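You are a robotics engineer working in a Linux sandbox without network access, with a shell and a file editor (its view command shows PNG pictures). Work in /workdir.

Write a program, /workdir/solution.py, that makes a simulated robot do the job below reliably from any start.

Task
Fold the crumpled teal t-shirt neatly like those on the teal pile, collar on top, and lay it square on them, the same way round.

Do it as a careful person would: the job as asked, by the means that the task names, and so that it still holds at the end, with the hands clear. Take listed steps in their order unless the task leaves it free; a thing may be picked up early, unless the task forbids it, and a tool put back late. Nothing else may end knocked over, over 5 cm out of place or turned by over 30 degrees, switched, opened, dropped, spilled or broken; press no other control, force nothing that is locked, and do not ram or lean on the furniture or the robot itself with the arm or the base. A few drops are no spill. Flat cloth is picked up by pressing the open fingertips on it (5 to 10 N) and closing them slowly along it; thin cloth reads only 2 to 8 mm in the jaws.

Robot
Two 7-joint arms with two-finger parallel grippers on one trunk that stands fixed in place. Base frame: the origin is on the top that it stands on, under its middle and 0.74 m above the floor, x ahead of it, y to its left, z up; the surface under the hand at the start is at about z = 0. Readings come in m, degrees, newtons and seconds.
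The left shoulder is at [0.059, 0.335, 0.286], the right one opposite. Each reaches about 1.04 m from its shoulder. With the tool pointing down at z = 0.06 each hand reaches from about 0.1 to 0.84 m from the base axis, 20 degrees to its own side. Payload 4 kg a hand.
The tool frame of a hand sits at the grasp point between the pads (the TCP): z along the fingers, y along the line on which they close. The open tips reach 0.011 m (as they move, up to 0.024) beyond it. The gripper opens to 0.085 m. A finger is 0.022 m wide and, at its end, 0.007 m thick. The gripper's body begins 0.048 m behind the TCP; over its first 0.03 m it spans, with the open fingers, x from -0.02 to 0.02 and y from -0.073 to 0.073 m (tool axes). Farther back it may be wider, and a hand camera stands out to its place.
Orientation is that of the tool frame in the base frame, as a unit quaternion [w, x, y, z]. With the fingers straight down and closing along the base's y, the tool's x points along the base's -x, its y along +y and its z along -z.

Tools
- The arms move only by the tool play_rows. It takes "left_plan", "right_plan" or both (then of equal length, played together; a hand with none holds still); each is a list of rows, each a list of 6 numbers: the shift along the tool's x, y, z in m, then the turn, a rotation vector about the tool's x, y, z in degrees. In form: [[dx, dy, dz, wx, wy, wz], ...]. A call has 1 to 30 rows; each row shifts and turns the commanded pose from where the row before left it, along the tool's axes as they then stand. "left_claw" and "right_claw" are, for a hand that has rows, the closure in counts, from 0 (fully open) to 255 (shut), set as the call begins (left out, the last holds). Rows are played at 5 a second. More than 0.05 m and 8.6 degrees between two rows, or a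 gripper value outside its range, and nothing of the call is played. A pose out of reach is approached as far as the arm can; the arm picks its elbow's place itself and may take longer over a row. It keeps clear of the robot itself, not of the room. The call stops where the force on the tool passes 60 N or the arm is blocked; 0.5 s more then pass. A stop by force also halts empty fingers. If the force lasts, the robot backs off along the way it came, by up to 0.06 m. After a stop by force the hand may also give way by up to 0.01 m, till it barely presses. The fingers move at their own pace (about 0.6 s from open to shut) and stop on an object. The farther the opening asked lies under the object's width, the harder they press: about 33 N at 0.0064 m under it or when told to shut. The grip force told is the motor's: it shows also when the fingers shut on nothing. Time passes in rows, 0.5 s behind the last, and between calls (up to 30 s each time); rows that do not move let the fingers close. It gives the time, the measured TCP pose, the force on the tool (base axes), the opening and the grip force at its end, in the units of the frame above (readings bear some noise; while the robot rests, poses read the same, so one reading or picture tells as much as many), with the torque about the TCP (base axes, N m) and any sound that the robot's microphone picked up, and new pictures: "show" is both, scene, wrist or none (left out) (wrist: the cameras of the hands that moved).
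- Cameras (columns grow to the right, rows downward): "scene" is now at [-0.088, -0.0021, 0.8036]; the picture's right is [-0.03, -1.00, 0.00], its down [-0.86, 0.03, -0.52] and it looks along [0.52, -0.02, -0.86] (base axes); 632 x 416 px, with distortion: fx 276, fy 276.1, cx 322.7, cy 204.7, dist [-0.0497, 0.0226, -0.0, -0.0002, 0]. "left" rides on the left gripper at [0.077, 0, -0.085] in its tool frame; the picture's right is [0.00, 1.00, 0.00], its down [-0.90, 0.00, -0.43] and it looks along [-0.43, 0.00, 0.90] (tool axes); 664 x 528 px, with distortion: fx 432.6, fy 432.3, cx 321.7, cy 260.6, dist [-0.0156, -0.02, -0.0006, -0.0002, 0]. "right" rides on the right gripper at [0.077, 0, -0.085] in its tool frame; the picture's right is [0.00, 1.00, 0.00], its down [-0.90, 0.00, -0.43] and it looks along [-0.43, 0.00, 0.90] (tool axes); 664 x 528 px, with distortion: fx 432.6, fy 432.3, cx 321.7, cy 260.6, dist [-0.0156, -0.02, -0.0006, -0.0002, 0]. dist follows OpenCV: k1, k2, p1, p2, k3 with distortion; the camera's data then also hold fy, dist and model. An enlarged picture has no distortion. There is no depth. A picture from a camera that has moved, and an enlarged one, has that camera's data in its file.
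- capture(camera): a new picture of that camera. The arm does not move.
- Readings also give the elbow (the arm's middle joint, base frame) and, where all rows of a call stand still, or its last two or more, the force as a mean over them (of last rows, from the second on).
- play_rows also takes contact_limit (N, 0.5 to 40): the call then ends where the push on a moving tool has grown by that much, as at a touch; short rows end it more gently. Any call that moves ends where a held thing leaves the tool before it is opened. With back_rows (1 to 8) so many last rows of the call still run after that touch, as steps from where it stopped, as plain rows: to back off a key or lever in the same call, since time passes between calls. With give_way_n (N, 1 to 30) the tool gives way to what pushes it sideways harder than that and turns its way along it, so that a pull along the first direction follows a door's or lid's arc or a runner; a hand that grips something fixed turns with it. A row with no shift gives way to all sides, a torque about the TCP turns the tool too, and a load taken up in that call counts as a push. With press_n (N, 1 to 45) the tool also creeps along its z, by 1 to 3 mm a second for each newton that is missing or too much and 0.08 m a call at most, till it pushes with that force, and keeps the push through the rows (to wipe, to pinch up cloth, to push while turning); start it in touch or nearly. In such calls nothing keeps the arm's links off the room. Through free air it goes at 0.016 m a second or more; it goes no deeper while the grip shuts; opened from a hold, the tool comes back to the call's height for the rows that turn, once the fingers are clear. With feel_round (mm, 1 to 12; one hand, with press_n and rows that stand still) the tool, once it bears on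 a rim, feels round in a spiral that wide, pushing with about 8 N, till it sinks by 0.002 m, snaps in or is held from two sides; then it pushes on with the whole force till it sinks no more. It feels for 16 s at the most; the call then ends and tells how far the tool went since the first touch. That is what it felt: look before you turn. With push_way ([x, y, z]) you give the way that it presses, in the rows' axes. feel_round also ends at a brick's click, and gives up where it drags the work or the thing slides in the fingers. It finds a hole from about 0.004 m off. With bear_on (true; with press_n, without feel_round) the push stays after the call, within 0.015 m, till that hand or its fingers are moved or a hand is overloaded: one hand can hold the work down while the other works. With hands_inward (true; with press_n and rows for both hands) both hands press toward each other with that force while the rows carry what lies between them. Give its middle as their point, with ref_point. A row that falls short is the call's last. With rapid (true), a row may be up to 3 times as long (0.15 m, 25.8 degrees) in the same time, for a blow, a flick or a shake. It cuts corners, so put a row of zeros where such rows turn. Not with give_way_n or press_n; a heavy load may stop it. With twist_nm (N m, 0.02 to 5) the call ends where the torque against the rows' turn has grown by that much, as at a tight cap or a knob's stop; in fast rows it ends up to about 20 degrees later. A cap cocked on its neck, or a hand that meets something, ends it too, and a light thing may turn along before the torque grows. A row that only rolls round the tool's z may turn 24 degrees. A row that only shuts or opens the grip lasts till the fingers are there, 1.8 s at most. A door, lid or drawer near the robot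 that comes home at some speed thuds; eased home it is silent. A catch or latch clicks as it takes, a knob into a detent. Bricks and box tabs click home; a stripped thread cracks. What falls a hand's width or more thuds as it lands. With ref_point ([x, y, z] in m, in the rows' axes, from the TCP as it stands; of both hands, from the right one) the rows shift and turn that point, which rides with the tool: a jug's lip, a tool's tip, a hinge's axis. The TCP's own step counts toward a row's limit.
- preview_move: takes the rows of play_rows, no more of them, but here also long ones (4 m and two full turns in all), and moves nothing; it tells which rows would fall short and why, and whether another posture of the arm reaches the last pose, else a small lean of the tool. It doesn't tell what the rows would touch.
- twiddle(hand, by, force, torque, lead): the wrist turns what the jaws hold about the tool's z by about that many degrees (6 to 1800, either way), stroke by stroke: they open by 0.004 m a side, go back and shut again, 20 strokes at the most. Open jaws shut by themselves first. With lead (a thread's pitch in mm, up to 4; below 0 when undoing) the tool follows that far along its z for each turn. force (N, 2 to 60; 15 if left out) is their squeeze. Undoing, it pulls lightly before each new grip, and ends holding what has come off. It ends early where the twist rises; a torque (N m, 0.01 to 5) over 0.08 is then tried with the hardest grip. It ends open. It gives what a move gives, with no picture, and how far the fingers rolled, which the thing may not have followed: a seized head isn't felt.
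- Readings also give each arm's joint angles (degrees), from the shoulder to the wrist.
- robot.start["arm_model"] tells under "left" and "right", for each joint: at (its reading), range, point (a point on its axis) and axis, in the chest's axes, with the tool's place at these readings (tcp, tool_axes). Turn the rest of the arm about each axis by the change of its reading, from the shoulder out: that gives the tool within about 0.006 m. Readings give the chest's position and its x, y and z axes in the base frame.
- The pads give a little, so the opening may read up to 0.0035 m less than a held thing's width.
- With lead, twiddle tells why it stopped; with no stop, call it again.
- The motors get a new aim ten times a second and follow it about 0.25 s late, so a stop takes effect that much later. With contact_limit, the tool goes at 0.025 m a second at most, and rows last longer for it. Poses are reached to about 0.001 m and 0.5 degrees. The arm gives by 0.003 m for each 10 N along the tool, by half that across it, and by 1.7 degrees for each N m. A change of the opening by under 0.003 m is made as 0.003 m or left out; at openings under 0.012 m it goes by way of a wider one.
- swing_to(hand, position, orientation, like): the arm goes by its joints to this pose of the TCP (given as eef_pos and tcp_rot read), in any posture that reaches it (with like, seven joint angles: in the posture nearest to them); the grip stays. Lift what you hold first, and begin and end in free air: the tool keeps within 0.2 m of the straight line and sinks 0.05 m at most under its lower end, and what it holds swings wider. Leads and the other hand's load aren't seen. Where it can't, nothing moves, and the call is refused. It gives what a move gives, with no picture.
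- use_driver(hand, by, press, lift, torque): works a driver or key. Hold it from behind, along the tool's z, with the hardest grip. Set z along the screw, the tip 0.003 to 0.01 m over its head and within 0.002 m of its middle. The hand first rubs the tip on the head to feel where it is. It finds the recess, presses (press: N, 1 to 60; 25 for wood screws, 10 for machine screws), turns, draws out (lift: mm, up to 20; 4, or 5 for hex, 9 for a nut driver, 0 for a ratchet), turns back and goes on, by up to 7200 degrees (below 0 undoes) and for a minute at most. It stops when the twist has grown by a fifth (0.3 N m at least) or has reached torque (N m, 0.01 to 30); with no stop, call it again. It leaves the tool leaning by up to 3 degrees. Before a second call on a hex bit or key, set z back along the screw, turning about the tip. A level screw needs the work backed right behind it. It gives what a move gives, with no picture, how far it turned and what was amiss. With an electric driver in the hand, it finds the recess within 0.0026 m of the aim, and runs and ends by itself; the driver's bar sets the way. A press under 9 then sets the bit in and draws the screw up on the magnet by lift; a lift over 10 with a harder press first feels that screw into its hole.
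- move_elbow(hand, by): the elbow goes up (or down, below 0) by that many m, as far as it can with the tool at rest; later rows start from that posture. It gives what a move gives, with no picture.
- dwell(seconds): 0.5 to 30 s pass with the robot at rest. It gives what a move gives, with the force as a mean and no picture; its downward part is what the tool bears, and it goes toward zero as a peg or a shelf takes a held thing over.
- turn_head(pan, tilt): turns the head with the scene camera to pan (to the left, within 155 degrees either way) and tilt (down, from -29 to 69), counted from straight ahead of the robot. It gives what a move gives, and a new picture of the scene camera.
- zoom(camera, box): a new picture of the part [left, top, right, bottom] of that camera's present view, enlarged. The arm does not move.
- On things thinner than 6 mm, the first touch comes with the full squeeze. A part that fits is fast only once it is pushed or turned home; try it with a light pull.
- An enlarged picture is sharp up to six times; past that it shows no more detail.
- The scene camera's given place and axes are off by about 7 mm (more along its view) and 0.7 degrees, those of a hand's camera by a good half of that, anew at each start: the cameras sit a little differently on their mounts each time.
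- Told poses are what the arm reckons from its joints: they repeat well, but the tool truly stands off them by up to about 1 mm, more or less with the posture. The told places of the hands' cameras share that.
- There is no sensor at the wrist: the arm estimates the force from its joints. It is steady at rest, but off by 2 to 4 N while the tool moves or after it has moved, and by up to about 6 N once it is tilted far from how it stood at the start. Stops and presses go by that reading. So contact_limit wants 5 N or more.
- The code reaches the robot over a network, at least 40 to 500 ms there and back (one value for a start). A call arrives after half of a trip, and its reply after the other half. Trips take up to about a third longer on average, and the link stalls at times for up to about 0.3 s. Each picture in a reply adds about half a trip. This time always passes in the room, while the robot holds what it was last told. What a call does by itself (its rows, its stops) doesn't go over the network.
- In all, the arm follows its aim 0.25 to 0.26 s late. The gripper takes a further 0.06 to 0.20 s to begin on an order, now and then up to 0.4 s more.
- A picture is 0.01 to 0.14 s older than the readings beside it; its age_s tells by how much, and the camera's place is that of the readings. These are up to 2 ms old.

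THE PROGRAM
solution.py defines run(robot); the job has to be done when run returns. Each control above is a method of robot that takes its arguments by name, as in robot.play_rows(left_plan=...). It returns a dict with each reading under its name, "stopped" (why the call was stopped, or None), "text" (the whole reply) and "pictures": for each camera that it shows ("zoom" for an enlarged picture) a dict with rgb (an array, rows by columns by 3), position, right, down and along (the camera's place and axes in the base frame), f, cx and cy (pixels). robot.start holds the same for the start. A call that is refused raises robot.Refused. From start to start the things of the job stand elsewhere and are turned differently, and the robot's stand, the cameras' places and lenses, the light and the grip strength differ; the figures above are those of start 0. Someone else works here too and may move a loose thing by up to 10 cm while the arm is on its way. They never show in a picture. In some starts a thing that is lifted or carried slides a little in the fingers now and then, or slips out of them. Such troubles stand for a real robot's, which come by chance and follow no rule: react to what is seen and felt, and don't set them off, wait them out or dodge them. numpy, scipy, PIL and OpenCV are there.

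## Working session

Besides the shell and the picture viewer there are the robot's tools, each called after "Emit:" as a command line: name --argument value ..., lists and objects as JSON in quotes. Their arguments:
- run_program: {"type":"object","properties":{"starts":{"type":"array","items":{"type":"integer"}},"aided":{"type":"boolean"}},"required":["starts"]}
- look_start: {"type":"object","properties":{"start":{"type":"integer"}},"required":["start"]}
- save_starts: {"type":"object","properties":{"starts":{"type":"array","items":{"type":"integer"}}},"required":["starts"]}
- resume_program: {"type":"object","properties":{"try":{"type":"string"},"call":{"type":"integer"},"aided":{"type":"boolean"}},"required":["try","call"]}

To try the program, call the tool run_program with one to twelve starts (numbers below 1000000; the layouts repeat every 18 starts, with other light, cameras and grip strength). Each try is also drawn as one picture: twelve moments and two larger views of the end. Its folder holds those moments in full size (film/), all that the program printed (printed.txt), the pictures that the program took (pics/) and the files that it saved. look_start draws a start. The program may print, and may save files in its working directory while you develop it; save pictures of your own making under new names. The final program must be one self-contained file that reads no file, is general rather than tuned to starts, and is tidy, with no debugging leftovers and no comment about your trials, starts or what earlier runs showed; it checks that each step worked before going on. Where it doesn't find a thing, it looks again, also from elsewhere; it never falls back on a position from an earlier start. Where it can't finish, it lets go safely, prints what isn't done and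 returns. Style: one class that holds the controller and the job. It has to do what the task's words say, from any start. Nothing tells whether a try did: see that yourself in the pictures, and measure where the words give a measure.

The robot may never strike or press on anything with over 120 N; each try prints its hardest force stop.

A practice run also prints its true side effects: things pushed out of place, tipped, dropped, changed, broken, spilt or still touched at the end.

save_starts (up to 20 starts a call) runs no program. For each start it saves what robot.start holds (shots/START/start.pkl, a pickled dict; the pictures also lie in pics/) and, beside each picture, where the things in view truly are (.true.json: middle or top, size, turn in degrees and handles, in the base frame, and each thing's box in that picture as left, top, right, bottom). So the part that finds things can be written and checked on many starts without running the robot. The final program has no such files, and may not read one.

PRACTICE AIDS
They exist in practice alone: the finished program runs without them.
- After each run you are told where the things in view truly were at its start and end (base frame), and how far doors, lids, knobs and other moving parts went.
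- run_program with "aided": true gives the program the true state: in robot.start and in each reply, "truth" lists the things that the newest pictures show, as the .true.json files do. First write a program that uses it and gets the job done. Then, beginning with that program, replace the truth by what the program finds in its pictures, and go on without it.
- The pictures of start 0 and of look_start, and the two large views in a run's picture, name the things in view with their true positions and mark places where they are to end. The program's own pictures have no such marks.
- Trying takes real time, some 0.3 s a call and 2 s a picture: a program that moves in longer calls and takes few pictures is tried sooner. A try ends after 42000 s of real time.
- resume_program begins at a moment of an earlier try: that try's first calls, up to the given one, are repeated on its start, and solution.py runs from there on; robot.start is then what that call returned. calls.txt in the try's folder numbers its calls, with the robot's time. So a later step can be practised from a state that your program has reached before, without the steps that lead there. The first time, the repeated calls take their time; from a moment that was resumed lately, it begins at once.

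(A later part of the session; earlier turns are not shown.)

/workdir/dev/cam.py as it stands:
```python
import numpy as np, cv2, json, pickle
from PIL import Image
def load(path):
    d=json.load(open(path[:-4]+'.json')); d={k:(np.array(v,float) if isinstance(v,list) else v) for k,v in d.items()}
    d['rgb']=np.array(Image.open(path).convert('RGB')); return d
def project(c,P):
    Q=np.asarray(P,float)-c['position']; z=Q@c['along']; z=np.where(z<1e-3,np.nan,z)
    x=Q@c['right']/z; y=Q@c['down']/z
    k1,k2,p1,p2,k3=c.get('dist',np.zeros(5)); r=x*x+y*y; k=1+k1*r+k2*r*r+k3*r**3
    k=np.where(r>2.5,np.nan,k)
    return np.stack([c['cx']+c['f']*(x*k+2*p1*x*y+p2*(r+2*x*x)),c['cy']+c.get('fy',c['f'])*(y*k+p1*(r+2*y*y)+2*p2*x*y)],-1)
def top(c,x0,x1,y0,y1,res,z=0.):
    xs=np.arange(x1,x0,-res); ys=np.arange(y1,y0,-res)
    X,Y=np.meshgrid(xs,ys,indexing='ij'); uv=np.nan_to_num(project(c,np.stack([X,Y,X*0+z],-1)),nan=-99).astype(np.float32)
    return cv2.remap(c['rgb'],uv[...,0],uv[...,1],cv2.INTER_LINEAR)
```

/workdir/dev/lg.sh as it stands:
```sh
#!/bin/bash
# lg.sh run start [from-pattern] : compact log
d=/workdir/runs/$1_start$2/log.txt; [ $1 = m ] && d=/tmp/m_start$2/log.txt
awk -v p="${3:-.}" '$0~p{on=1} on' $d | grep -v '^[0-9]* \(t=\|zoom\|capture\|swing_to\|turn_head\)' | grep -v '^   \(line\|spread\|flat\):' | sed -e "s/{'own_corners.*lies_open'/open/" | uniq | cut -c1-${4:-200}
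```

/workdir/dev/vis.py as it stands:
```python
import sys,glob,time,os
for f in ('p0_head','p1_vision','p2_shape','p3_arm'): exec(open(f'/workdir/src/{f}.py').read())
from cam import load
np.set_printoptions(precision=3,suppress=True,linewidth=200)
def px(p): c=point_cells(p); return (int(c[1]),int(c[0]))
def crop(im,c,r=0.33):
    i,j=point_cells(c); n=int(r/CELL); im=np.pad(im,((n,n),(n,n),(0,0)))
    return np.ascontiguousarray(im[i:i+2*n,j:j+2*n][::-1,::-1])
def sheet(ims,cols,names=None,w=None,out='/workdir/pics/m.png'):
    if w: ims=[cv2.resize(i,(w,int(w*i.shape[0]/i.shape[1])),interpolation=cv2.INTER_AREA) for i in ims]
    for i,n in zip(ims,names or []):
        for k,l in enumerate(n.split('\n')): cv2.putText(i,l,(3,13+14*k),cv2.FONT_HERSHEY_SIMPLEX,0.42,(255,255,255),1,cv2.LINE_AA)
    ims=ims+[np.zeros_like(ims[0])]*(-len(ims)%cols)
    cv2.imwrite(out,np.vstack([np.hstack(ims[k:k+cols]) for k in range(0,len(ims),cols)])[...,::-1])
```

View /workdir/pics/m.png

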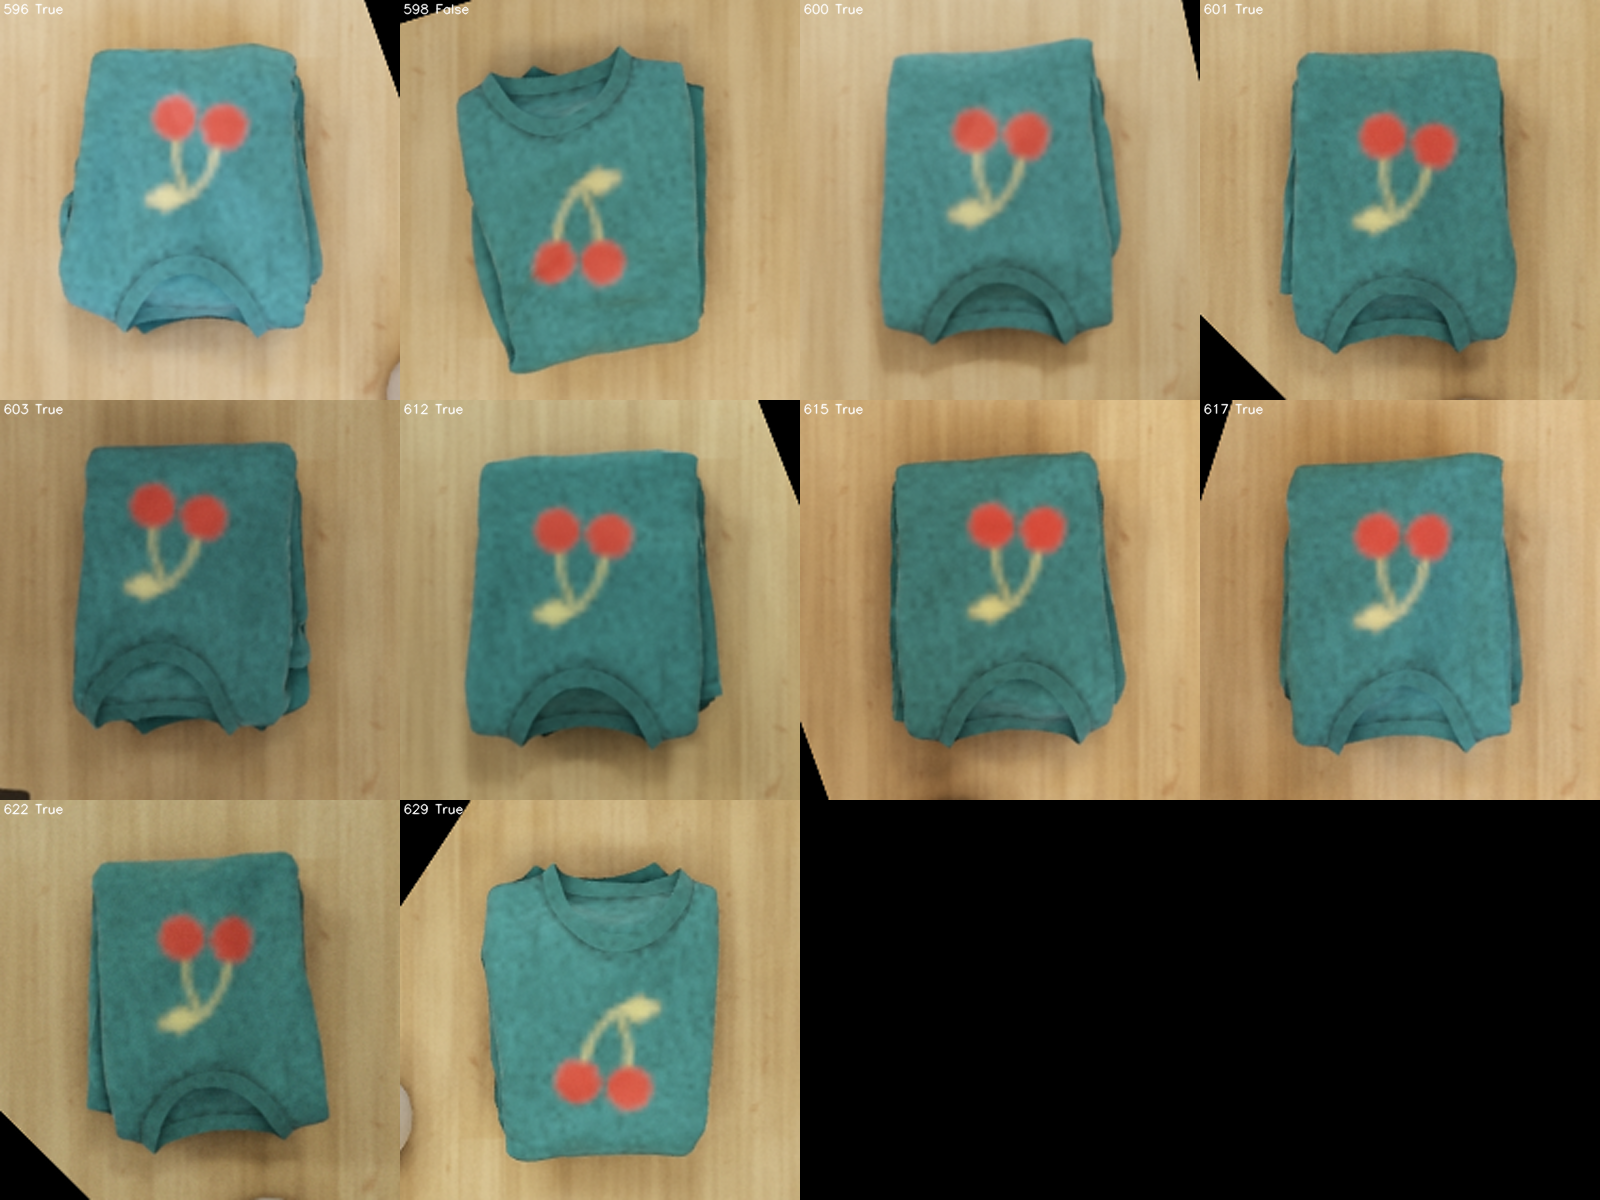

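```bash
cd /workdir/dev; for s in 598 609 596 601 600 603 629 625 617 615 612 622; do echo $s $(grep -o 't=[0-9.]* w=[0-9]*' ../runs/012_start$s/log.txt | tail -1); done; grep -E '^   (hub|line|spread|flat)' ../runs/012_start625/log.txt | cut -c1-600; ./lg.sh 012 625 draw_out 250 | awk '/not clear/{n++; if(n%5!=1) next} {print}' | head -90
```

```text
598 t=321.2 w=4348
609 t=471.3 w=6322
596 t=316.3 w=4944
601 t=332.4 w=4950
600 t=403.3 w=4897
603 t=330.5 w=5033
629 t=406.8 w=5092
625 t=472.7 w=5459
617 t=273.9 w=4299
615 t=392.0 w=5384
612 t=333.7 w=4976
622 t=285.0 w=4362
   hub [0.288 0.04 ] 
   line: [ 0.2  -0.24]60:0.0 [ 0.12 -0.17]45:0.0 [0.59 0.15]-150:0.0 [ 0.22 -0.22]75:0.1 [0.61 0.16]-165:0.1 
   spread: [ 0.39 -0.01]120:5.4 [0.45 0.03]135:5.4 [ 0.18 -0.01]30:10.0 [0.41 0.24]-135:10.7 [0.41 0.24]-120:12.3 
   flat: [0.21 0.24]-60:16.3 [ 0.24 -0.16]75:20.1 [0.21 0.24]-45:20.5 [0.21 0.21]-75:22.0 [ 0.29 -0.14]90:22.4 [0.44 0.23]-135:93.9 [0.51 0.05]150:94.0 [0.16 0.03]30:94.9 [ 0.32 -0.11]105:96.7 [0.46 0.15]-150:96.9 [ 0.25 -0.07]60:97.7 [0.45 0.04]135:98.9 [ 0.2  -0.01]45:100.6 [0.49 0.09]-165:100.9 [0.12 0.04]15:103.8 [0.56 0.06]165:261.4
== draw_out
== take_far_tip
   LOOK 30 at=[0.44, 0.015] area=0.046 print=0.0000 open: 0.31, 'top_z': 0.055}
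   front_faces_robot False
   LOOK 44 at=[0.356, 0.087] area=0.099 print=0.0000 open: 0.66, 'top_z': 0.033}
== spread_by_hem
   front_faces_robot False
   not clear 0.0 gap=-0.001@21/45[  0.35   0.34   0.43   9.     3.38 -21.2 ][  0.08   0.26   0.43   8.5  -13.53  31.33]
   LOOK 58 at=[0.306, 0.078] area=0.139 print=0.0011 open: 0.91, 'top_z': 0.034}
   rough 0.93 lays 1 1
   FRAME o=[0.199 0.261] a=-58.9 L=0.434 W=0.318 neck=-0.014 res=2.7 left=[153. 160. 159. 191. 177.] right=[160. 159. 159. 203. 182.] out=[38, 49] drop=[20. 16.]
   fold_on False
== spread_by_hem
   not clear 0.0 l.joint=-0.000@51/96[  0.29   0.18   0.46 -90.     0.     0.  ] gap=-0.010@69/96[   0.35    0.35    0.45 -156.      1.63   -3.65][  0.08   0.27   0.45  12.   -14.39  38.86]
   front_faces_robot False
   not clear 0.0 gap=-0.003@17/42[  0.35   0.34   0.44  10.     2.89 -22.41][  0.08   0.27   0.44  10.   -13.48  35.15]
   LOOK 73 at=[0.319, 0.161] area=0.134 print=0.0000 open: 0.89, 'top_z': 0.037}
   rough 1.95 lays 2 2
   FRAME o=[0.469 0.017] a=136.1 L=0.439 W=0.315 neck=0.016 res=10.7 left=[159. 157. 152. 201. 137.] right=[158. 157. 152. 205. 129.] out=[56, 62] drop=[30. 30.]
   fold_on False
== spread_by_hem
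   not clear 0.0 gap=-0.001@65/90[  0.35   0.34   0.43   9.     3.38 -21.2 ][  0.08   0.26   0.43 193.5  -12.14  34.12]
   front_faces_robot False
   LOOK 87 at=[0.313, 0.172] area=0.137 print=0.0000 open: 0.91, 'top_z': 0.034}
   rough 1.05 lays 3 3
   FRAME o=[0.459 0.025] a=134.3 L=0.431 W=0.321 neck=0.014 res=5.8 left=[159. 161. 159. 193. 174.] right=[161. 161. 160. 189. 154.] out=[34, 30] drop=[19. 22.]
   folding cost 15.566792167176041
== fold_side 1.0 0.099 0.092
   LOOK 98 at=[0.339, 0.192] area=0.107 print=0.0000 open: 0.7, 'top_z': 0.041}
   rough 35.72 lays 3 3
   FRAME o=[0.478 0.041] a=133.1 L=0.429 W=0.255 neck=0.048 res=5.1 left=[128. 127. 126. 123. 126.] right=[128. 127. 126. 158. 122.] out=[2, 31] drop=[214.  20.]
== fold_side -1.0 0.042 0.032
   LOOK 109 at=[0.306, 0.164] area=0.072 print=0.0000 open: 0.5, 'top_z': 0.044}
   SCENE o=[0.454 0.015] a=135.0 L=0.429 W=0.168 
   rough 35.72 lays 3 3
   FRAME o=[0.453 0.011] a=134.9 L=0.429 W=0.169 neck=0.008 res=4.7 left=[86. 85. 83. 85. 89.] right=[83. 85. 85. 84. 86.] out=[5, 2] drop=[45. 20.]
== fold_hem
   LOOK 126 at=[0.242, 0.233] area=0.036 print=0.0000 open: 0.25, 'top_z': 0.041}
   SCENE o=[0.317 0.163] a=137.2 L=0.218 W=0.175 
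   rough 30.34 lays 3 3
   FRAME o=[0.314 0.156] a=134.2 L=0.214 W=0.170 neck=0.008 res=4.0 left=[85. 85. 86. 88. 84.] right=[88. 84. 86. 86. 87.] out=[3, 2] drop=[45. 13.]
== put_on_pile
   pile {'centre': [0.549, 0.359], 'length': 0.222, 'width': 0.183, 'angle': 135.903, 'top': 0.037, 'mark': [0.591, 0.317], 'origin': [0.628, 0.282], 'printed': 0.001} [([0.548, 0.361, 0.031], 46.0), ([0.547, 0.358, 0.01], 44.0)]
   not clear 0.0 l.space=-0.149@45/86[  0.2    0.32   0.28  -0.34 -12.19 -31.93] l.joint=-0.090@64/86[   0.46    0.49    0.28 -119.24   -0.46   -0.48] gap=-0.027@40/86[ 0.18  0.28  0.28 18.24 -6.66 -6.55][  0.3    0.32   0.28  18.24 -14.6   32.29]
   not clear -0.008 l.space=-0.119@45/87[  0.28   0.32   0.28  -0.34  -9.19 -31.95] l.joint=-0.025@67/87[   0.49    0.5     0.28 -134.1    -0.7    -0.72] gap=-0.025@40/87[ 0.23  0.28  0.28 18.24 -4.91 -6.56][  0.34   0.32   0.28  18.24 -13.44  30.53]
   not clear 0.0 l.space=-0.087@46/85[  0.29   0.31   0.28  -0.34 -14.18 -29.92] l.joint=-0.014@68/85[   0.51    0.49    0.28 -129.1    -2.33    1.89] gap=-0.012@40/85[ 0.23  0.27  0.28 20.24 -4.16  0.16][  0.34   0.31   0.28  20.24 -21.72  39.98]
   not clear -0.008 gap=-0.016@45/82[  0.23   0.34   0.28 -14.2  -18.16   7.37][  0.35   0.31   0.28 -23.2  -26.56  35.95]
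SAY Starting this step again: the hands cannot reach the cloth there
== let_go
   LOOK 137 at=[0.242, 0.233] area=0.036 print=0.0000 open: 0.25, 'top_z': 0.041}
   SCENE o=[0.318 0.163] a=137.1 L=0.217 W=0.174 
   rough 30.34 lays 3 3
   FRAME o=[0.314 0.156] a=134.2 L=0.214 W=0.170 neck=0.008 res=4.1 left=[84. 85. 85. 88. 84.] right=[88. 84. 85. 86. 87.] out=[3, 2] drop=[43. 13.]
== put_on_pile
   pile {'centre': [0.549, 0.359], 'length': 0.222, 'width': 0.182, 'angle': 136.589, 'top': 0.037, 'mark': [0.591, 0.317], 'origin': [0.63, 0.283], 'printed': 0.001} [([0.548, 0.361, 0.031], 46.0), ([0.547, 0.358, 0.01], 44.0)]
   not clear -0.008 l.space=-0.158@45/85[  0.2    0.32   0.28  -0.17 -12.1  -31.96] l.joint=-0.071@65/85[   0.48    0.5     0.28 -126.01   -0.57   -0.61] gap=-0.027@40/85[ 0.18  0.28  0.28 18.33 -6.6  -6.57][  0.3    0.32   0.28  18.33 -14.66  32.26]
   not clear 0.0 gap=-0.018@45/82[  0.23   0.35   0.28 -13.98 -18.17   7.31][  0.34   0.32   0.28 -22.98 -25.21  36.49]
   not clear -0.008 l.space=-0.077@46/86[  0.29   0.31   0.28  -0.17 -14.09 -29.96] l.joint=-0.008@71/86[   0.51    0.49    0.22 -133.41   -8.72    8.25] gap=-0.016@40/86[ 0.23  0.27  0.28 20.32 -4.11  0.14][  0.34   0.31   0.28  20.32 -17.49  41.  ]
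SAY Starting this step again: the hands cannot reach the cloth there
== let_go
   LOOK 148 at=[0.242, 0.233] area=0.036 print=0.0000 open: 0.25, 'top_z': 0.041}
   SCENE o=[0.317 0.163] a=137.1 L=0.217 W=0.174 
   rough 30.33 lays 3 3
   FRAME o=[0.314 0.156] a=134.2 L=0.213 W=0.170 neck=0.010 res=4.0 left=[85. 85. 86. 87. 84.] right=[87. 84. 85. 86. 87.] out=[3, 2] drop=[56. 11.]
== put_on_pile
   pile {'centre': [0.549, 0.359], 'length': 0.222, 'width': 0.183, 'angle': 136.581, 'top': 0.037, 'mark': [0.591, 0.317], 'origin': [0.63, 0.283], 'printed': 0.001} [([0.548, 0.361, 0.031], 46.0), ([0.547, 0.358, 0.01], 44.0)]
   not clear 0.0 l.space=-0.110@45/85[  0.29   0.31   0.28  -0.18  -9.1  -31.97] l.joint=-0.005@66/85[   0.51    0.49    0.28 -133.42    0.      0.  ] gap=-0.025@40/85[ 0.23  0.28  0.28 18.33 -4.85 -6.58][  0.35   0.31   0.28  18.33 -13.5   30.25]
   not clear 0.0 l.space=-0.072@46/85[  0.28   0.32   0.28  -0.18 -14.09 -29.96] l.joint=-0.002@68/85[   0.49    0.5     0.28 -127.42   -2.99    1.03] gap=-0.011@40/85[ 0.22  0.27  0.28 20.32 -4.11  0.14][  0.34   0.32   0.28  20.32 -21.8   40.19]
   not clear -0.008 gap=-0.018@45/82[  0.23   0.35   0.28 -13.98 -18.17   7.31][  0.34   0.32   0.28 -22.98 -25.21  36.49]
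SAY Starting this step again: the hands cannot reach the cloth there
== let_go
   LOOK 159 at=[0.242, 0.233] area=0.036 print=0.0000 open: 0.25, 'top_z': 0.041}
== draw_out
== take_far_tip
   LOOK 165 at=[0.458, 0.086] area=0.045 print=0.0000 open: 0.3, 'top_z': 0.058}
   front_faces_robot False
   LOOK 178 at=[0.433, 0.108] area=0.059 print=0.0000 open: 0.41, 'top_z': 0.049}
== draw_out
== take_far_tip
   LOOK 185 at=[0.416, 0.072] area=0.057 print=0.0000 open: 0.38, 'top_z': 0.046}
GUARD
```

```bash
cd /workdir/dev; python3 looks.py 012 609,625 210 - 0.33
```

```text
(no output)
```

View /workdir/pics/m.png

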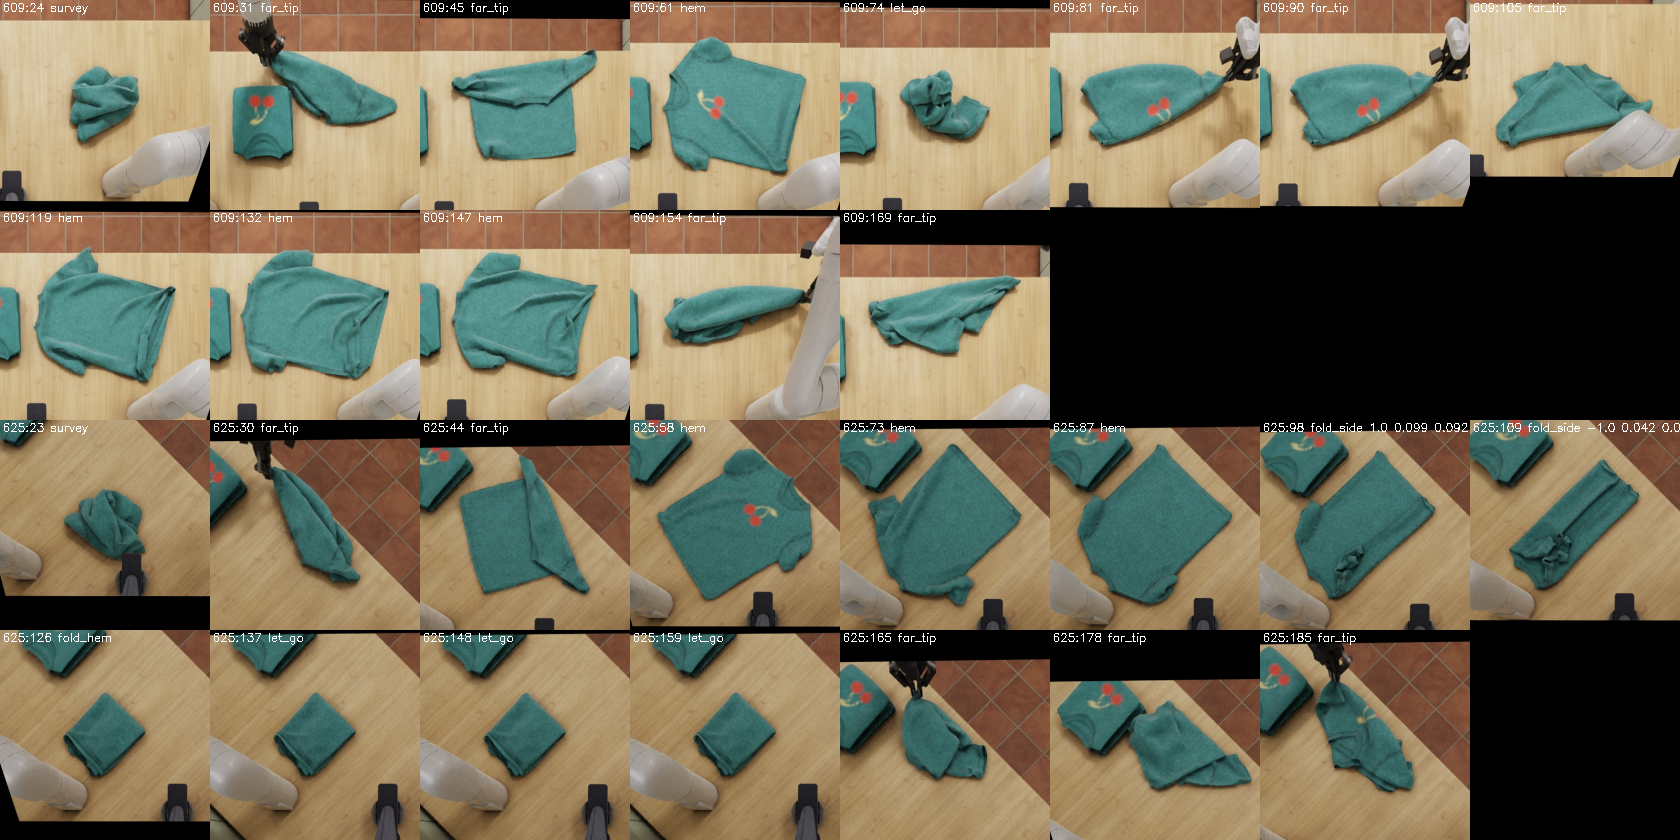

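```bash
cd /workdir/dev; grep -E '^   (hub|line|spread|flat)' ../runs/012_start609/log.txt | cut -c1-600; awk '/== spread_by_hem/{n++} n>=1 && n<=4' ../runs/012_start609/log.txt | grep -v 'not clear\|no plan' | sed -e 's/ e\[[^]]*\] j\[[^]]*\]//g' -e "s/{'own_corners.*lies_open'/open/" | cut -c1-230 | head -90
```

```text
   hub [ 0.338 -0.21 ] 
   line: [0.51 0.1 ]-135:0.1 [0.1  0.16]-60:0.2 [0.51 0.13]-120:0.2 [0.15 0.1 ]-45:0.2 [0.51 0.15]-105:0.3 
   spread: [ 0.21 -0.34]15:3.3 [ 0.21 -0.34]30:4.0 [ 0.49 -0.26]-165:6.3 [ 0.25 -0.3 ]0:6.3 [ 0.24 -0.31]45:6.3 
   flat: [ 0.15 -0.09]-15:27.8 [ 0.3  -0.06]-75:31.7 [ 0.35 -0.4 ]90:92.1 [ 0.52 -0.1 ]-165:94.2 [ 0.45 -0.36]120:97.0 [ 0.31 -0.39]75:97.8 [ 0.19 -0.16]0:98.1 [ 0.54 -0.24]-180:98.2 [ 0.12 -0.07]-30:100.7 [ 0.19 -0.11]-45:101.7 [ 0.46 -0.09]-120:102.1 [ 0.38 -0.04]-90:102.6 [ 0.55 -0.05]-150:103.0 [ 0.5  -0.12]-135:103.6 [ 0.54 -0.3 ]165:104.3 [ 0.4  -0.39]105:249.8
== spread_by_hem
46 t=125.0 w=1664 n=30  l: [ 0.361 -0.003  0.145] [-177.    2.   -8.] F[-1.  0.  0.] o=0.0281 r: [ 0.294 -0.387  0.144] [-57.  -0.   9.] F[ 0. -0.  2.] o=0.0281
47 t=128.1 w=1670 n=12  l: [ 0.245 -0.141  0.069] [103.   3. -12.] F[ 0. -1. -0.] o=0.0281 r: [ 0.263 -0.394  0.069] [-86.  -1.  12.] F[ 0. -1. -0.] o=0.0281
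48 zoom {'camera': 'scene', 'box': [298, 110, 513, 297]}
49 t=130.3 w=1692 n=4  l: [ 0.245 -0.142  0.003] [ 96.   2. -12.] F[-0.  1.  9.] o=0.0285 r: [ 0.264 -0.394  0.004] [-77.  -3.  15.] F[ 0. -1. 16.] o=0.0289
50 t=136.0 w=1849 n=1  l: [ 0.246 -0.142  0.004] [ 96.   2. -12.] F[2. 0. 8.] o=0.0046 r: [ 0.265 -0.395  0.005] [-77.  -3.  15.] F[ 3.  0. 17.] o=0.0034
51 t=141.0 w=1984 n=16  l: [ 0.336 -0.083  0.464] [134.   8.  -8.] F[-0. -1. -1.] o=0.0042 r: [ 0.338 -0.338  0.465] [-82.   3. -20.] F[-2. -1.  2.] o=0.0027
52 zoom {'camera': 'scene', 'box': [346, 86, 519, 197]}
   front_faces_robot False
53 t=149.4 w=2307 n=30  l: [ 0.192 -0.332  0.034] [-142.  -12.    0.] F[ 1.  0. -2.] o=0.0042 r: [ 0.443 -0.398  0.036] [-7.  7. 22.] F[ 1. -0. -1.] o=0.0023
54 t=150.5 w=2341 n=1  l: [ 0.187 -0.351  0.01 ] [-145.  -10.   -2.] F[-0. -1. -1.] o=0.0042 r: [ 0.438 -0.417  0.013] [-7.  8. 24.] F[ 1. -0. -2.] o=0.0023
55 t=151.8 w=2371 n=1  l: [ 0.187 -0.351  0.01 ] [-145.  -10.   -2.] F[-0. -1. -1.] o=0.035 r: [ 0.439 -0.417  0.013] [-7.  8. 24.] F[ 2. -1. -2.] o=0.0346
56 t=154.8 w=2399 n=7  l: [ 0.183 -0.366  0.118] [-134.  -14.   -7.] F[ 1. -2. -1.] o=0.035 r: [ 0.434 -0.431  0.116] [-7.  5. 10.] F[ 1. -1. -1.] o=0.0346
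57 t=160.3 w=2410 n=23  l: [0.368 0.35  0.329] [-100.    0.    0.] F[-1.  0. -0.] o=0.035 r: [ 0.37  -0.349  0.329] [-7.  0.  0.] F[ 0. -1. -0.] o=0.0346
58 swing_to {'hand': 'left', 'position': [0.37, 0.35, 0.35400000000000004], 'orientation': [0.0, -0.6427876096865395, 0.7660444431189779, -0.0], 'like': [-4, 0, 0, 98, 0, 82, 100.0]}
59 swing_to {'hand': 'right', 'position': [0.37, -0.35, 0.35400000000000004], 'orientation': [0.0, 0.9981347984218669, -0.06104853953485634, 0.0], 'like': [-4, 0, 0, 98, 0, 82, -6.999999999999957]}
60 zoom {'camera': 'scene', 'box': [173, 128, 375, 308]}
61 zoom {'camera': 'scene', 'box': [274, 115, 492, 307]}
   LOOK 61 at=[0.36, -0.203] area=0.135 print=0.0007 open: 0.89, 'top_z': 0.034}
   rough 0.67 lays 1 1
   FRAME o=[ 0.31  -0.402] a=75.8 L=0.420 W=0.317 neck=-0.004 res=3.7 left=[157. 158. 160. 199. 134.] right=[158. 159. 160. 200. 166.] out=[54, 44] drop=[23. 13.]
   fold_on False
== spread_by_hem
62 t=173.4 w=2441 n=23  l: [ 0.445 -0.421  0.071] [146.  27. -18.] F[-0. -0.  0.] o=0.0281 r: [ 0.185 -0.37   0.07 ] [-38. -18.  14.] F[ 2. -0.  0.] o=0.0277
63 zoom {'camera': 'scene', 'box': [280, 116, 499, 310]}
64 t=175.5 w=2465 n=3  l: [ 0.445 -0.422  0.008] [145.  26. -19.] F[-2.  0.  4.] o=0.0281 r: [ 0.185 -0.371  0.006] [-37. -19.  15.] F[ 2. -0. 15.] o=0.0285
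65 t=177.2 w=2528 n=1  l: [ 0.446 -0.422  0.008] [145.  26. -19.] F[-0.  1.  5.] o=0.0042 r: [ 0.185 -0.37   0.006] [-37. -19.  15.] F[ 2.  0. 17.] o=0.0015
66 t=181.5 w=2699 n=27 stopped in row 18 (right hand): the held thing left the tool l: [ 0.418 -0.197  0.39 ] [-134.    9.  -13.] F[-1.  0. -2.] o=0.003 r: [ 0.237 -0.385  0.389] [40. -8. 23.] F[ 0. -1. -0.] o=0.0
SAY Starting this step again: stopped in row 18 (right hand): the held thing left the tool; the commanded pose is now the measured one
== let_go
67 t=184.4 w=2807 n=10  l: [ 0.429 -0.115  0.07 ] [-143.   -2.   -2.] F[-0. -0.  0.] o=0.003 r: [ 0.247 -0.304  0.07 ] [ 58. -10.   6.] F[ 1. -1.  1.] o=0.0
68 t=185.7 w=2857 n=1  l: [ 0.429 -0.115  0.071] [-143.   -2.   -2.] F[ 0. -1.  0.] o=0.0498 r: [ 0.247 -0.303  0.07 ] [ 58. -10.   6.] F[ 1. -2.  1.] o=0.0498
69 t=186.8 w=2897 n=2  l: [ 0.428 -0.115  0.12 ] [-143.   -2.   -2.] F[-0. -1. -1.] o=0.0498 r: [ 0.248 -0.304  0.121] [ 58. -10.   6.] F[-1. -2. -2.] o=0.0498
70 t=190.3 w=2950 n=14  l: [0.37  0.351 0.331] [-100.    0.    0.] F[-1. -1. -0.] o=0.0498 r: [ 0.37  -0.351  0.33 ] [58. -0.  0.] F[-1. -1.  0.] o=0.0498
71 swing_to {'hand': 'left', 'position': [0.37, 0.35, 0.35400000000000004], 'orientation': [0.0, -0.6427876096865395, 0.7660444431189779, -0.0], 'like': [-4, 0, 0, 98, 0, 82, 100.0]}
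72 swing_to {'hand': 'right', 'position': [0.37, -0.35, 0.35400000000000004], 'orientation': [0.0, 0.8728088994672587, 0.4880621118369592, 0.0], 'like': [-4, 0, 0, 98, 0, 82, 58.42657840242737]}
73 zoom {'camera': 'scene', 'box': [173, 128, 375, 308]}
74 zoom {'camera': 'scene', 'box': [280, 116, 499, 310]}
   LOOK 74 at=[0.379, -0.16] area=0.033 print=0.0000 open: 0.23, 'top_z': 0.111}
== draw_out
75 t=198.0 w=2968 n=8  r: [ 0.367 -0.282  0.07 ] [105.  -0.  -0.] F[-1. -2.  0.] o=0.0445
76 zoom {'camera': 'scene', 'box': [267, 112, 483, 302]}
77 t=200.0 w=2991 n=4  r: [ 0.368 -0.282 -0.   ] [105.   0.  -0.] F[-3. -2. 12.] o=0.0452
78 t=202.5 w=3059 n=1  r: [ 0.37  -0.282  0.002] [106.   1.   0.] F[-1. -2. 15.] o=0.0034
79 t=209.4 w=3256 n=30  r: [ 0.406 -0.43   0.052] [105.   0.  -0.] F[ 0. -1. -1.] o=0.0034
80 t=210.2 w=3281 n=1  r: [ 0.413 -0.459  0.024] [105.   0.  -0.] F[-1.  1. -0.] o=0.0034
== take_far_tip
81 zoom {'camera': 'scene', 'box': [295, 117, 514, 311]}
   LOOK 81 at=[0.363, -0.206] area=0.070 print=0.0009 open: 0.48, 'top_z': 0.043}
82 t=215.2 w=3417 n=14  l: [ 0.266 -0.049  0.072] [-1. -0. -0.] F[-0.  0. -1.] o=0.0334
83 zoom {'camera': 'scene', 'box': [281, 116, 500, 309]}
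84 t=217.3 w=3480 n=4  l: [ 0.265 -0.052  0.002] [-1. -0. -1.] F[-2. -1.  7.] o=0.0346
85 t=223.0 w=3648 n=1  l: [ 0.266 -0.054  0.004] [-1.  0. -1.] F[-2. -3.  9.] o=0.0065
86 t=225.1 w=3722 n=1  l: [ 0.266 -0.054  0.004] [-1.  0. -1.] F[-2. -1. -1.] o=0.0338
87 t=227.1 w=3793 n=3  l: [ 0.265 -0.05   0.097] [-1.  0. -0.] F[-0. -0. -1.] o=0.0338
88 t=230.7 w=3928 n=14  l: [0.37  0.351 0.329] [-1. -0. -0.] F[ 0. -0. -1.] o=0.0338
89 swing_to {'hand': 'left', 'position': [0.37, 0.35, 0.35400000000000004], 'orientation': [0.0, 0.9999770495200285, -0.006774985846350101, 0.0], 'like': [-4, 0, 0, 98, 0, 82, 0.7763621298170449]}
90 zoom {'camera': 'scene', 'box': [281, 116, 500, 309]}
   LOOK 90 at=[0.363, -0.207] area=0.070 print=0.0010 open: 0.48, 'top_z': 0.044}
91 t=237.8 w=4151 n=14  l: [ 0.391 -0.021  0.07 ] [1. 0. 0.] F[-0.  0.  0.] o=0.0338
92 zoom {'camera': 'scene', 'box': [282, 116, 500, 308]}
93 t=239.9 w=4204 n=4  l: [ 0.393 -0.023  0.002] [ 1.  0. -1.] F[-2. -2. 10.] o=0.0353
94 t=241.0 w=4234 n=1  l: [ 0.394 -0.025  0.004] [ 1.  1. -0.] F[-1. -3. 11.] o=0.0034
95 t=244.9 w=4324 n=12  l: [ 0.337 -0.01   0.359] [-1.  0. -0.] F[ 1. -0. -1.] o=0.0034 r: [ 0.338 -0.408  0.359] [103.  -3.   0.] F[ 0. -0. -0.] o=0.0034
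96 t=248.0 w=4389 n=5 stopped in row 5 (left hand): the force on the tool changed  l: [0.336 0.037 0.359] [-2.  0. -0.] F[-0. -4. -1.] o=0.0034 r: [ 0.337 -0.456  0.359] [103.  -3.   1.] F[-0.  3.  0.] o=0.0034
97 zoom {'camera': 'scene', 'box': [346, 128, 490, 197]}
   front_faces_robot True
98 t=253.4 w=4531 n=20  l: [ 0.151 -0.1    0.01 ] [13. -0.  0.] F[ 1. -3. -1.] o=0.0034 r: [ 0.274 -0.571  0.012] [114.  -5.  -3.] F[0. 2. 0.] o=0.0034
99 t=254.5 w=4561 n=1  l: [ 0.15  -0.099  0.008] [13. -0.  0.] F[-1. -1. -1.] o=0.0346 r: [ 0.274 -0.571  0.013] [114.  -5.  -3.] F[ 0. -0. -0.] o=0.035
100 t=256.6 w=4580 n=7  l: [ 0.15  -0.1    0.118] [13.  0.  0.] F[-1. -1. -1.] o=0.0346 r: [ 0.275 -0.57   0.123] [109.  -3.  -2.] F[-1. -2.  0.] o=0.035
101 t=260.8 w=4587 n=14  l: [0.37  0.351 0.333] [13. -0.  1.] F[-1. -2. -2.] o=0.0346 r: [ 0.37  -0.351  0.33 ] [100.  -0.  -1.] F[ 0. -0.  1.] o=0.035
102 swing_to {'hand': 'left', 'position': [0.37, 0.35, 0.35400000000000004], 'orientation': [0.0, 0.9933166475405694, 0.11542113202860299, 0.0], 'like': [-4, 0, 0, 98, 0, 82, -13.25583177446454]}
103 swing_to {'hand': 'right', 'position': [0.37, -0.35, 0.35400000000000004], 'orientation': [-0.0, 0.6427876096865394, 0.766044443118978, 0.0], 'like': [-4, 0, 0, 98, 0, 82, 100.0]}
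104 zoom {'camera': 'scene', 'box': [173, 128, 375, 308]}
105 zoom {'camera': 'scene', 'box': [310, 116, 529, 308]}
   LOOK 105 at=[0.255, -0.284] area=0.072 print=0.0000 open: 0.5, 'top_z': 0.029}
== spread_by_hem
106 t=274.7 w=4613 n=21  l: [ 0.167 -0.088  0.07 ] [-39.   0.  -0.] F[-0.  0. -1.] o=0.0277 r: [ 0.369 -0.249  0.071] [-39.   0.   0.] F[-1. -1.  1.] o=0.0277
107 zoom {'camera': 'scene', 'box': [306, 139, 537, 355]}
108 t=276.9 w=4635 n=4  l: [ 0.166 -0.091  0.003] [-39.   0.  -1.] F[-3.  1. 13.] o=0.0289 r: [ 0.37  -0.248  0.003] [-39.  -0.  -0.] F[-2. -2. 16.] o=0.0289
109 t=282.5 w=4757 n=1  l: [ 0.166 -0.093  0.004] [-39.  -0.  -1.] F[-3. -2. 15.] o=0.0027 r: [ 0.371 -0.249  0.004] [-39.   0.   0.] F[-4. -4. 19.] o=0.0023
110 t=286.9 w=4824 n=17  l: [ 0.338 -0.08   0.465] [-90.  -0. -12.] F[-1. -1. -1.] o=0.0023 r: [ 0.337 -0.34   0.465] [-82.   3. -21.] F[-0. -0.  1.] o=0.0023
111 zoom {'camera': 'scene', 'box': [346, 86, 519, 197]}
   front_faces_robot True
112 t=294.6 w=4934 n=30  l: [ 0.19  -0.333  0.034] [-15.  -2.  -8.] F[ 0.  0. -1.] o=0.0023 r: [ 0.447 -0.398  0.037] [-7.  6. 23.] F[-0. -1. -2.] o=0.0023
113 t=295.5 w=4949 n=1  l: [ 0.185 -0.353  0.012] [-15.  -3. -11.] F[ 0. -1.  0.] o=0.0023 r: [ 0.442 -0.417  0.014] [-7.  7. 25.] F[-1.  1. -0.] o=0.0023
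114 t=296.8 w=4967 n=1  l: [ 0.185 -0.352  0.011] [-15.  -3. -11.] F[-1. -2.  0.] o=0.0346 r: [ 0.442 -0.417  0.014] [-7.  6. 25.] F[-0.  1. -0.] o=0.0346
115 t=299.0 w=4982 n=7  l: [ 0.181 -0.365  0.118] [-22.  -9. -11.] F[ 0. -0. -1.] o=0.0346 r: [ 0.438 -0.431  0.118] [-7.  6. 10.] F[-1. -1. -2.] o=0.0346
116 t=304.4 w=4990 n=23  l: [0.37  0.349 0.329] [-22.   0.  -0.] F[ 0. -0.  0.] o=0.0346 r: [ 0.369 -0.349  0.33 ] [-7.  0.  0.] F[-2. -1. -1.] o=0.0346
117 swing_to {'hand': 'right', 'position': [0.37, -0.35, 0.35400000000000004], 'orientation': [0.0, 0.9981347984218669, -0.06104853953485656, 0.0], 'like': [-4, 0, 0, 98, 0, 82, -6.999999999999972]}
```

```bash
cd /workdir/dev; for s in 598 600 596 629 603; do echo $s; awk '/== put_on_pile/{b=""} {b=b"\n"$0} END{print b}' ../runs/012_start$s/log.txt | grep -E 't=|pile \{' | sed -e 's/ e\[[^]]*\] j\[[^]]*\]//g' | cut -c1-230 | grep -v 'o=0.085' | head -12; done
```

```text
598
   pile {'centre': [0.165, -0.643], 'length': 0.221, 'width': 0.181, 'angle': 1.426, 'top': 0.038, 'mark': [0.106, -0.643], 'origin': [0.055, -0.645], 'printed': 0.001} [([0.168, -0.643, 0.031], -89.0), ([0.166, -0.64, 0.01], -91.
106 t=275.5 w=3492 n=14  l: [ 0.282 -0.004  0.071] [12. 23.  5.] F[-0.  0. -1.] o=0.0437 r: [0.407 0.028 0.07 ] [11. -2. -0.] F[-0.  1.  0.] o=0.0439
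108 t=277.8 w=3523 n=3  l: [ 0.283 -0.004  0.007] [12. 23.  5.] F[0. 1. 4.] o=0.0437 r: [0.407 0.029 0.005] [11. -2. -1.] F[-1. -0.  8.] o=0.0444
109 t=279.8 w=3606 n=1  l: [ 0.283 -0.005  0.009] [12. 24.  5.] F[-0.  1.  5.] o=0.0067 r: [0.408 0.029 0.007] [12. -2. -1.] F[-0. -0. 10.] o=0.0072
110 t=282.6 w=3717 n=10  l: [ 0.311 -0.143  0.293] [12. 23.  1.] F[-1.  0. -2.] o=0.0065 r: [ 0.436 -0.117  0.292] [12. -3. -1.] F[-1.  0. -0.] o=0.0067
111 t=287.9 w=3969 n=22  l: [ 0.305 -0.575  0.293] [-88.  -1. -58.] F[-0. -5.  0.] o=0.0055 r: [ 0.308 -0.702  0.292] [-89.   0.  -0.] F[-1.  3.  2.] o=0.0067
112 t=292.9 w=4201 n=17  l: [ 0.077 -0.582  0.064] [-89. -26. -46.] F[ 0. -3.  2.] o=0.0055 r: [ 0.08  -0.707  0.058] [-89.  15.   0.] F[2. 2. 2.] o=0.0067
113 t=294.3 w=4252 n=1  l: [ 0.077 -0.582  0.064] [-89. -26. -46.] F[ 0. -3.  2.] o=0.0216 r: [ 0.08  -0.707  0.057] [-89.  15.   0.] F[1. 1. 2.] o=0.0216
114 t=297.5 w=4313 n=8  l: [ 0.033 -0.582  0.16 ] [-89. -41. -51.] F[-2. -3.  1.] o=0.0216 r: [ 0.034 -0.709  0.15 ] [-89.   8.   0.] F[-0.  1.  1.] o=0.0216
115 t=304.6 w=4324 n=29  l: [0.371 0.35  0.331] [-89.   0.  -0.] F[ 1.  0. -2.] o=0.0216 r: [ 0.369 -0.349  0.33 ] [-89.   0.  -0.] F[-0.  0.  1.] o=0.0216
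600
   pile {'centre': [0.285, 0.541], 'length': 0.221, 'width': 0.181, 'angle': 181.476, 'top': 0.036, 'mark': [0.344, 0.541], 'origin': [0.395, 0.544], 'printed': 0.001} [([0.282, 0.543, 0.031], 91.0), ([0.284, 0.54, 0.01], 89.0)]
131 t=370.9 w=4373 n=14  l: [ 0.246 -0.004  0.07 ] [-30.   7.  -5.] F[-0. -1.  0.] o=0.0444 r: [ 0.356 -0.071  0.069] [-31. -19.  11.] F[1. 1. 1.] o=0.0441
133 t=372.5 w=4392 n=3  l: [ 0.247 -0.004  0.006] [-30.   8.  -4.] F[-0. -1.  9.] o=0.0448 r: [ 0.357 -0.07   0.006] [-30. -19.  11.] F[-0.  0.  6.] o=0.0444
134 t=374.2 w=4460 n=1  l: [ 0.248 -0.004  0.008] [-31.   8.  -4.] F[ 1.  1. 13.] o=0.0077 r: [ 0.358 -0.07   0.008] [-31. -19.  11.] F[1. 2. 9.] o=0.0059
135 t=376.8 w=4562 n=10  l: [0.32  0.121 0.287] [-30.  12.   3.] F[ 0. -1.  0.] o=0.0066 r: [0.431 0.057 0.285] [-31. -19.  11.] F[ 2.  1. -0.] o=0.0056
136 t=382.3 w=4707 n=19  l: [0.144 0.6   0.288] [-88. -12.   3.] F[ 2. -2. -1.] o=0.0066 r: [0.148 0.473 0.285] [-89. -27.  41.] F[-1.  2.  2.] o=0.0053
137 t=386.5 w=4821 n=18  l: [0.368 0.607 0.057] [-88. -15.  -0.] F[-1. -2.  1.] o=0.0066 r: [0.373 0.478 0.059] [-89.  -5.  38.] F[-1.  1.  3.] o=0.0053
138 t=387.6 w=4846 n=1  l: [0.368 0.607 0.056] [-88. -15.  -0.] F[ 0. -1. -1.] o=0.022 r: [0.373 0.478 0.057] [-89.  -5.  38.] F[0. 0. 1.] o=0.022
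139 t=390.1 w=4878 n=9  l: [0.414 0.608 0.149] [-88.  -8.  -0.] F[ 0.  0. -1.] o=0.022 r: [0.418 0.479 0.152] [-89.  -8.  49.] F[-0.  2. -0.] o=0.022
140 t=396.3 w=4885 n=24  l: [0.37  0.349 0.331] [-89.  -0.   0.] F[ 1. -1. -1.] o=0.022 r: [ 0.37 -0.35  0.33] [-89.  -0.  -0.] F[2. 0. 0.] o=0.022
596
   pile {'centre': [0.233, 0.541], 'length': 0.221, 'width': 0.182, 'angle': 181.337, 'top': 0.036, 'mark': [0.293, 0.542], 'origin': [0.344, 0.544], 'printed': 0.001} [([0.232, 0.543, 0.031], 91.0), ([0.234, 0.54, 0.01], 89.0)]
118 t=279.8 w=4346 n=14  l: [ 0.22  -0.001  0.071] [-28.   8.  -5.] F[ 0.  0. -0.] o=0.0436 r: [ 0.333 -0.065  0.069] [-28. -17.   9.] F[ 2. -3.  2.] o=0.0446
120 t=281.6 w=4366 n=3  l: [ 0.22  -0.002  0.006] [-28.   8.  -5.] F[1. 0. 5.] o=0.0439 r: [ 0.333 -0.064  0.007] [-28. -17.   9.] F[ 1. -1.  7.] o=0.0449
121 t=282.8 w=4406 n=1  l: [ 0.22  -0.002  0.008] [-28.   8.  -5.] F[-0.  1.  9.] o=0.0063 r: [ 0.335 -0.063  0.008] [-28. -17.   9.] F[2. 0. 8.] o=0.0063
122 t=285.6 w=4493 n=10  l: [0.289 0.128 0.279] [-28.   0.  -0.] F[ 2. -1. -1.] o=0.0059 r: [0.404 0.066 0.278] [-28. -27.  14.] F[-0. -1. -2.] o=0.0063
123 t=289.8 w=4690 n=16  l: [0.096 0.603 0.276] [-80. -13.   3.] F[-1. -2.  0.] o=0.0059 r: [0.1   0.474 0.276] [-71. -41.  35.] F[ 2. -1. -2.] o=0.0059
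124 t=294.3 w=4856 n=19  l: [0.314 0.605 0.054] [-89. -15.  -1.] F[-3. -1.  1.] o=0.0059 r: [0.317 0.478 0.059] [-88. -13.  38.] F[-1.  1.  1.] o=0.0056
125 t=295.4 w=4884 n=1  l: [0.314 0.606 0.053] [-89. -15.  -1.] F[-1. -1. -2.] o=0.0221 r: [0.317 0.478 0.059] [-89. -13.  37.] F[ 1. -0.  1.] o=0.0215
126 t=297.6 w=4918 n=8  l: [0.359 0.608 0.146] [-89.  -8.  -0.] F[-2. -0. -2.] o=0.0221 r: [0.362 0.48  0.152] [-89.  -4.  38.] F[ 1. -1. -1.] o=0.0215
127 t=303.2 w=4925 n=24  l: [0.37  0.349 0.33 ] [-89.   0.  -0.] F[ 1. -1. -1.] o=0.0221 r: [ 0.37  -0.351  0.329] [-89.   0.   0.] F[0. 1. 0.] o=0.0215
629
   pile {'centre': [0.165, -0.542], 'length': 0.221, 'width': 0.181, 'angle': 1.624, 'top': 0.037, 'mark': [0.106, -0.543], 'origin': [0.055, -0.545], 'printed': 0.001} [([0.168, -0.543, 0.031], -89.0), ([0.166, -0.54, 0.01], -91.
150 t=367.9 w=4679 n=14  l: [ 0.297 -0.061  0.071] [-13.  21.  -5.] F[-0. -1.  0.] o=0.0432 r: [ 0.424 -0.089  0.069] [-14.  -6.   1.] F[-2.  0.  1.] o=0.0435
152 t=369.7 w=4698 n=3  l: [ 0.299 -0.06   0.007] [-13.  21.  -5.] F[2. 0. 6.] o=0.0435 r: [ 0.425 -0.089  0.005] [-13.  -6.   1.] F[-3. -0. 10.] o=0.044
153 t=371.9 w=4766 n=1  l: [ 0.299 -0.061  0.008] [-13.  21.  -5.] F[ 1. -3.  9.] o=0.0073 r: [ 0.426 -0.089  0.007] [-13.  -6.   1.] F[-1. -2. 12.] o=0.0075
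154 t=374.6 w=4833 n=10  l: [ 0.265 -0.199  0.283] [-13.  27.  -7.] F[ 1. -1. -0.] o=0.0073 r: [ 0.392 -0.228  0.282] [-13.   0.  -0.] F[-2.  0.  1.] o=0.0073
155 t=378.9 w=4921 n=18  l: [ 0.299 -0.476  0.284] [-88.   1. -38.] F[-0. -2.  2.] o=0.0065 r: [ 0.303 -0.602  0.282] [-89.  -0.  -0.] F[-1.  1. -1.] o=0.0067
156 t=383.1 w=5017 n=17  l: [ 0.081 -0.482  0.062] [-89. -26. -26.] F[-0. -1.  2.] o=0.0045 r: [ 0.084 -0.606  0.057] [-89.  15.   0.] F[ 1. -1.  3.] o=0.0073
157 t=384.2 w=5040 n=1  l: [ 0.081 -0.482  0.062] [-89. -26. -26.] F[-1. -2.  3.] o=0.0215 r: [ 0.084 -0.607  0.057] [-89.  15.   1.] F[-1. -0. -0.] o=0.022
158 t=386.7 w=5065 n=9  l: [ 0.037 -0.482  0.16 ] [-89. -61. -39.] F[-2. -3.  2.] o=0.0215 r: [ 0.038 -0.608  0.149] [-89.   8.  -0.] F[ 0. -0. -1.] o=0.022
159 t=393.4 w=5074 n=26  l: [0.372 0.349 0.329] [-89.   0.  -0.] F[-1. -2.  3.] o=0.0215 r: [ 0.37  -0.349  0.33 ] [-89.   0.  -0.] F[-0. -1. -0.] o=0.022
603
   pile {'centre': [0.335, 0.341], 'length': 0.22, 'width': 0.181, 'angle': 181.533, 'top': 0.038, 'mark': [0.394, 0.342], 'origin': [0.445, 0.344], 'printed': 0.001} [([0.332, 0.343, 0.031], 91.0), ([0.334, 0.34, 0.01], 89.0)]
115 t=299.8 w=4580 n=14  l: [ 0.295 -0.022  0.071] [-36.   8.  -5.] F[-1.  0. -2.] o=0.0439 r: [ 0.401 -0.096  0.07 ] [-36. -16.  11.] F[ 1. -2. -1.] o=0.0439
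117 t=302.0 w=4603 n=3  l: [ 0.295 -0.022  0.006] [-36.   8.  -5.] F[-1.  1.  5.] o=0.0439 r: [ 0.401 -0.095  0.006] [-35. -16.  11.] F[ 2. -2.  9.] o=0.0445
118 t=304.0 w=4668 n=1  l: [ 0.296 -0.023  0.008] [-36.   7.  -5.] F[0. 1. 8.] o=0.0082 r: [ 0.403 -0.095  0.007] [-35. -16.  12.] F[ 2. -1.  7.] o=0.0065
119 t=306.9 w=4743 n=10  l: [0.381 0.098 0.289] [-36.   7.  -6.] F[ 0.  0. -2.] o=0.0075 r: [0.486 0.023 0.287] [-36. -16.  11.] F[ 1. -1. -0.] o=0.0061
120 t=311.4 w=4850 n=14  l: [0.193 0.4   0.288] [-88. -24.  -7.] F[ 1. -0. -2.] o=0.0071 r: [0.198 0.274 0.286] [-88. -21.  27.] F[ 1. -3.  0.] o=0.0061
121 t=315.6 w=4945 n=17  l: [0.418 0.406 0.058] [-89. -14. -12.] F[-2. -1.  1.] o=0.0071 r: [0.424 0.278 0.058] [-89. -14.  17.] F[ 0. -1.  1.] o=0.0061
122 t=317.5 w=4987 n=1  l: [0.418 0.407 0.058] [-89. -14. -12.] F[-1. -1. -0.] o=0.0224 r: [0.424 0.279 0.057] [-89. -14.  17.] F[-0. -2.  1.] o=0.0221
123 t=320.3 w=5019 n=9  l: [0.462 0.408 0.15 ] [-88.  -8.  -4.] F[-1. -0. -1.] o=0.0224 r: [0.468 0.28  0.152] [-88.  -8.  27.] F[ 2. -3. -1.] o=0.0221
124 t=325.6 w=5025 n=19  l: [0.37  0.349 0.331] [-89.  -0.  -0.] F[ 1.  1. -1.] o=0.0224 r: [ 0.371 -0.349  0.33 ] [-89.   0.  -0.] F[ 0. -1.  0.] o=0.0221
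```

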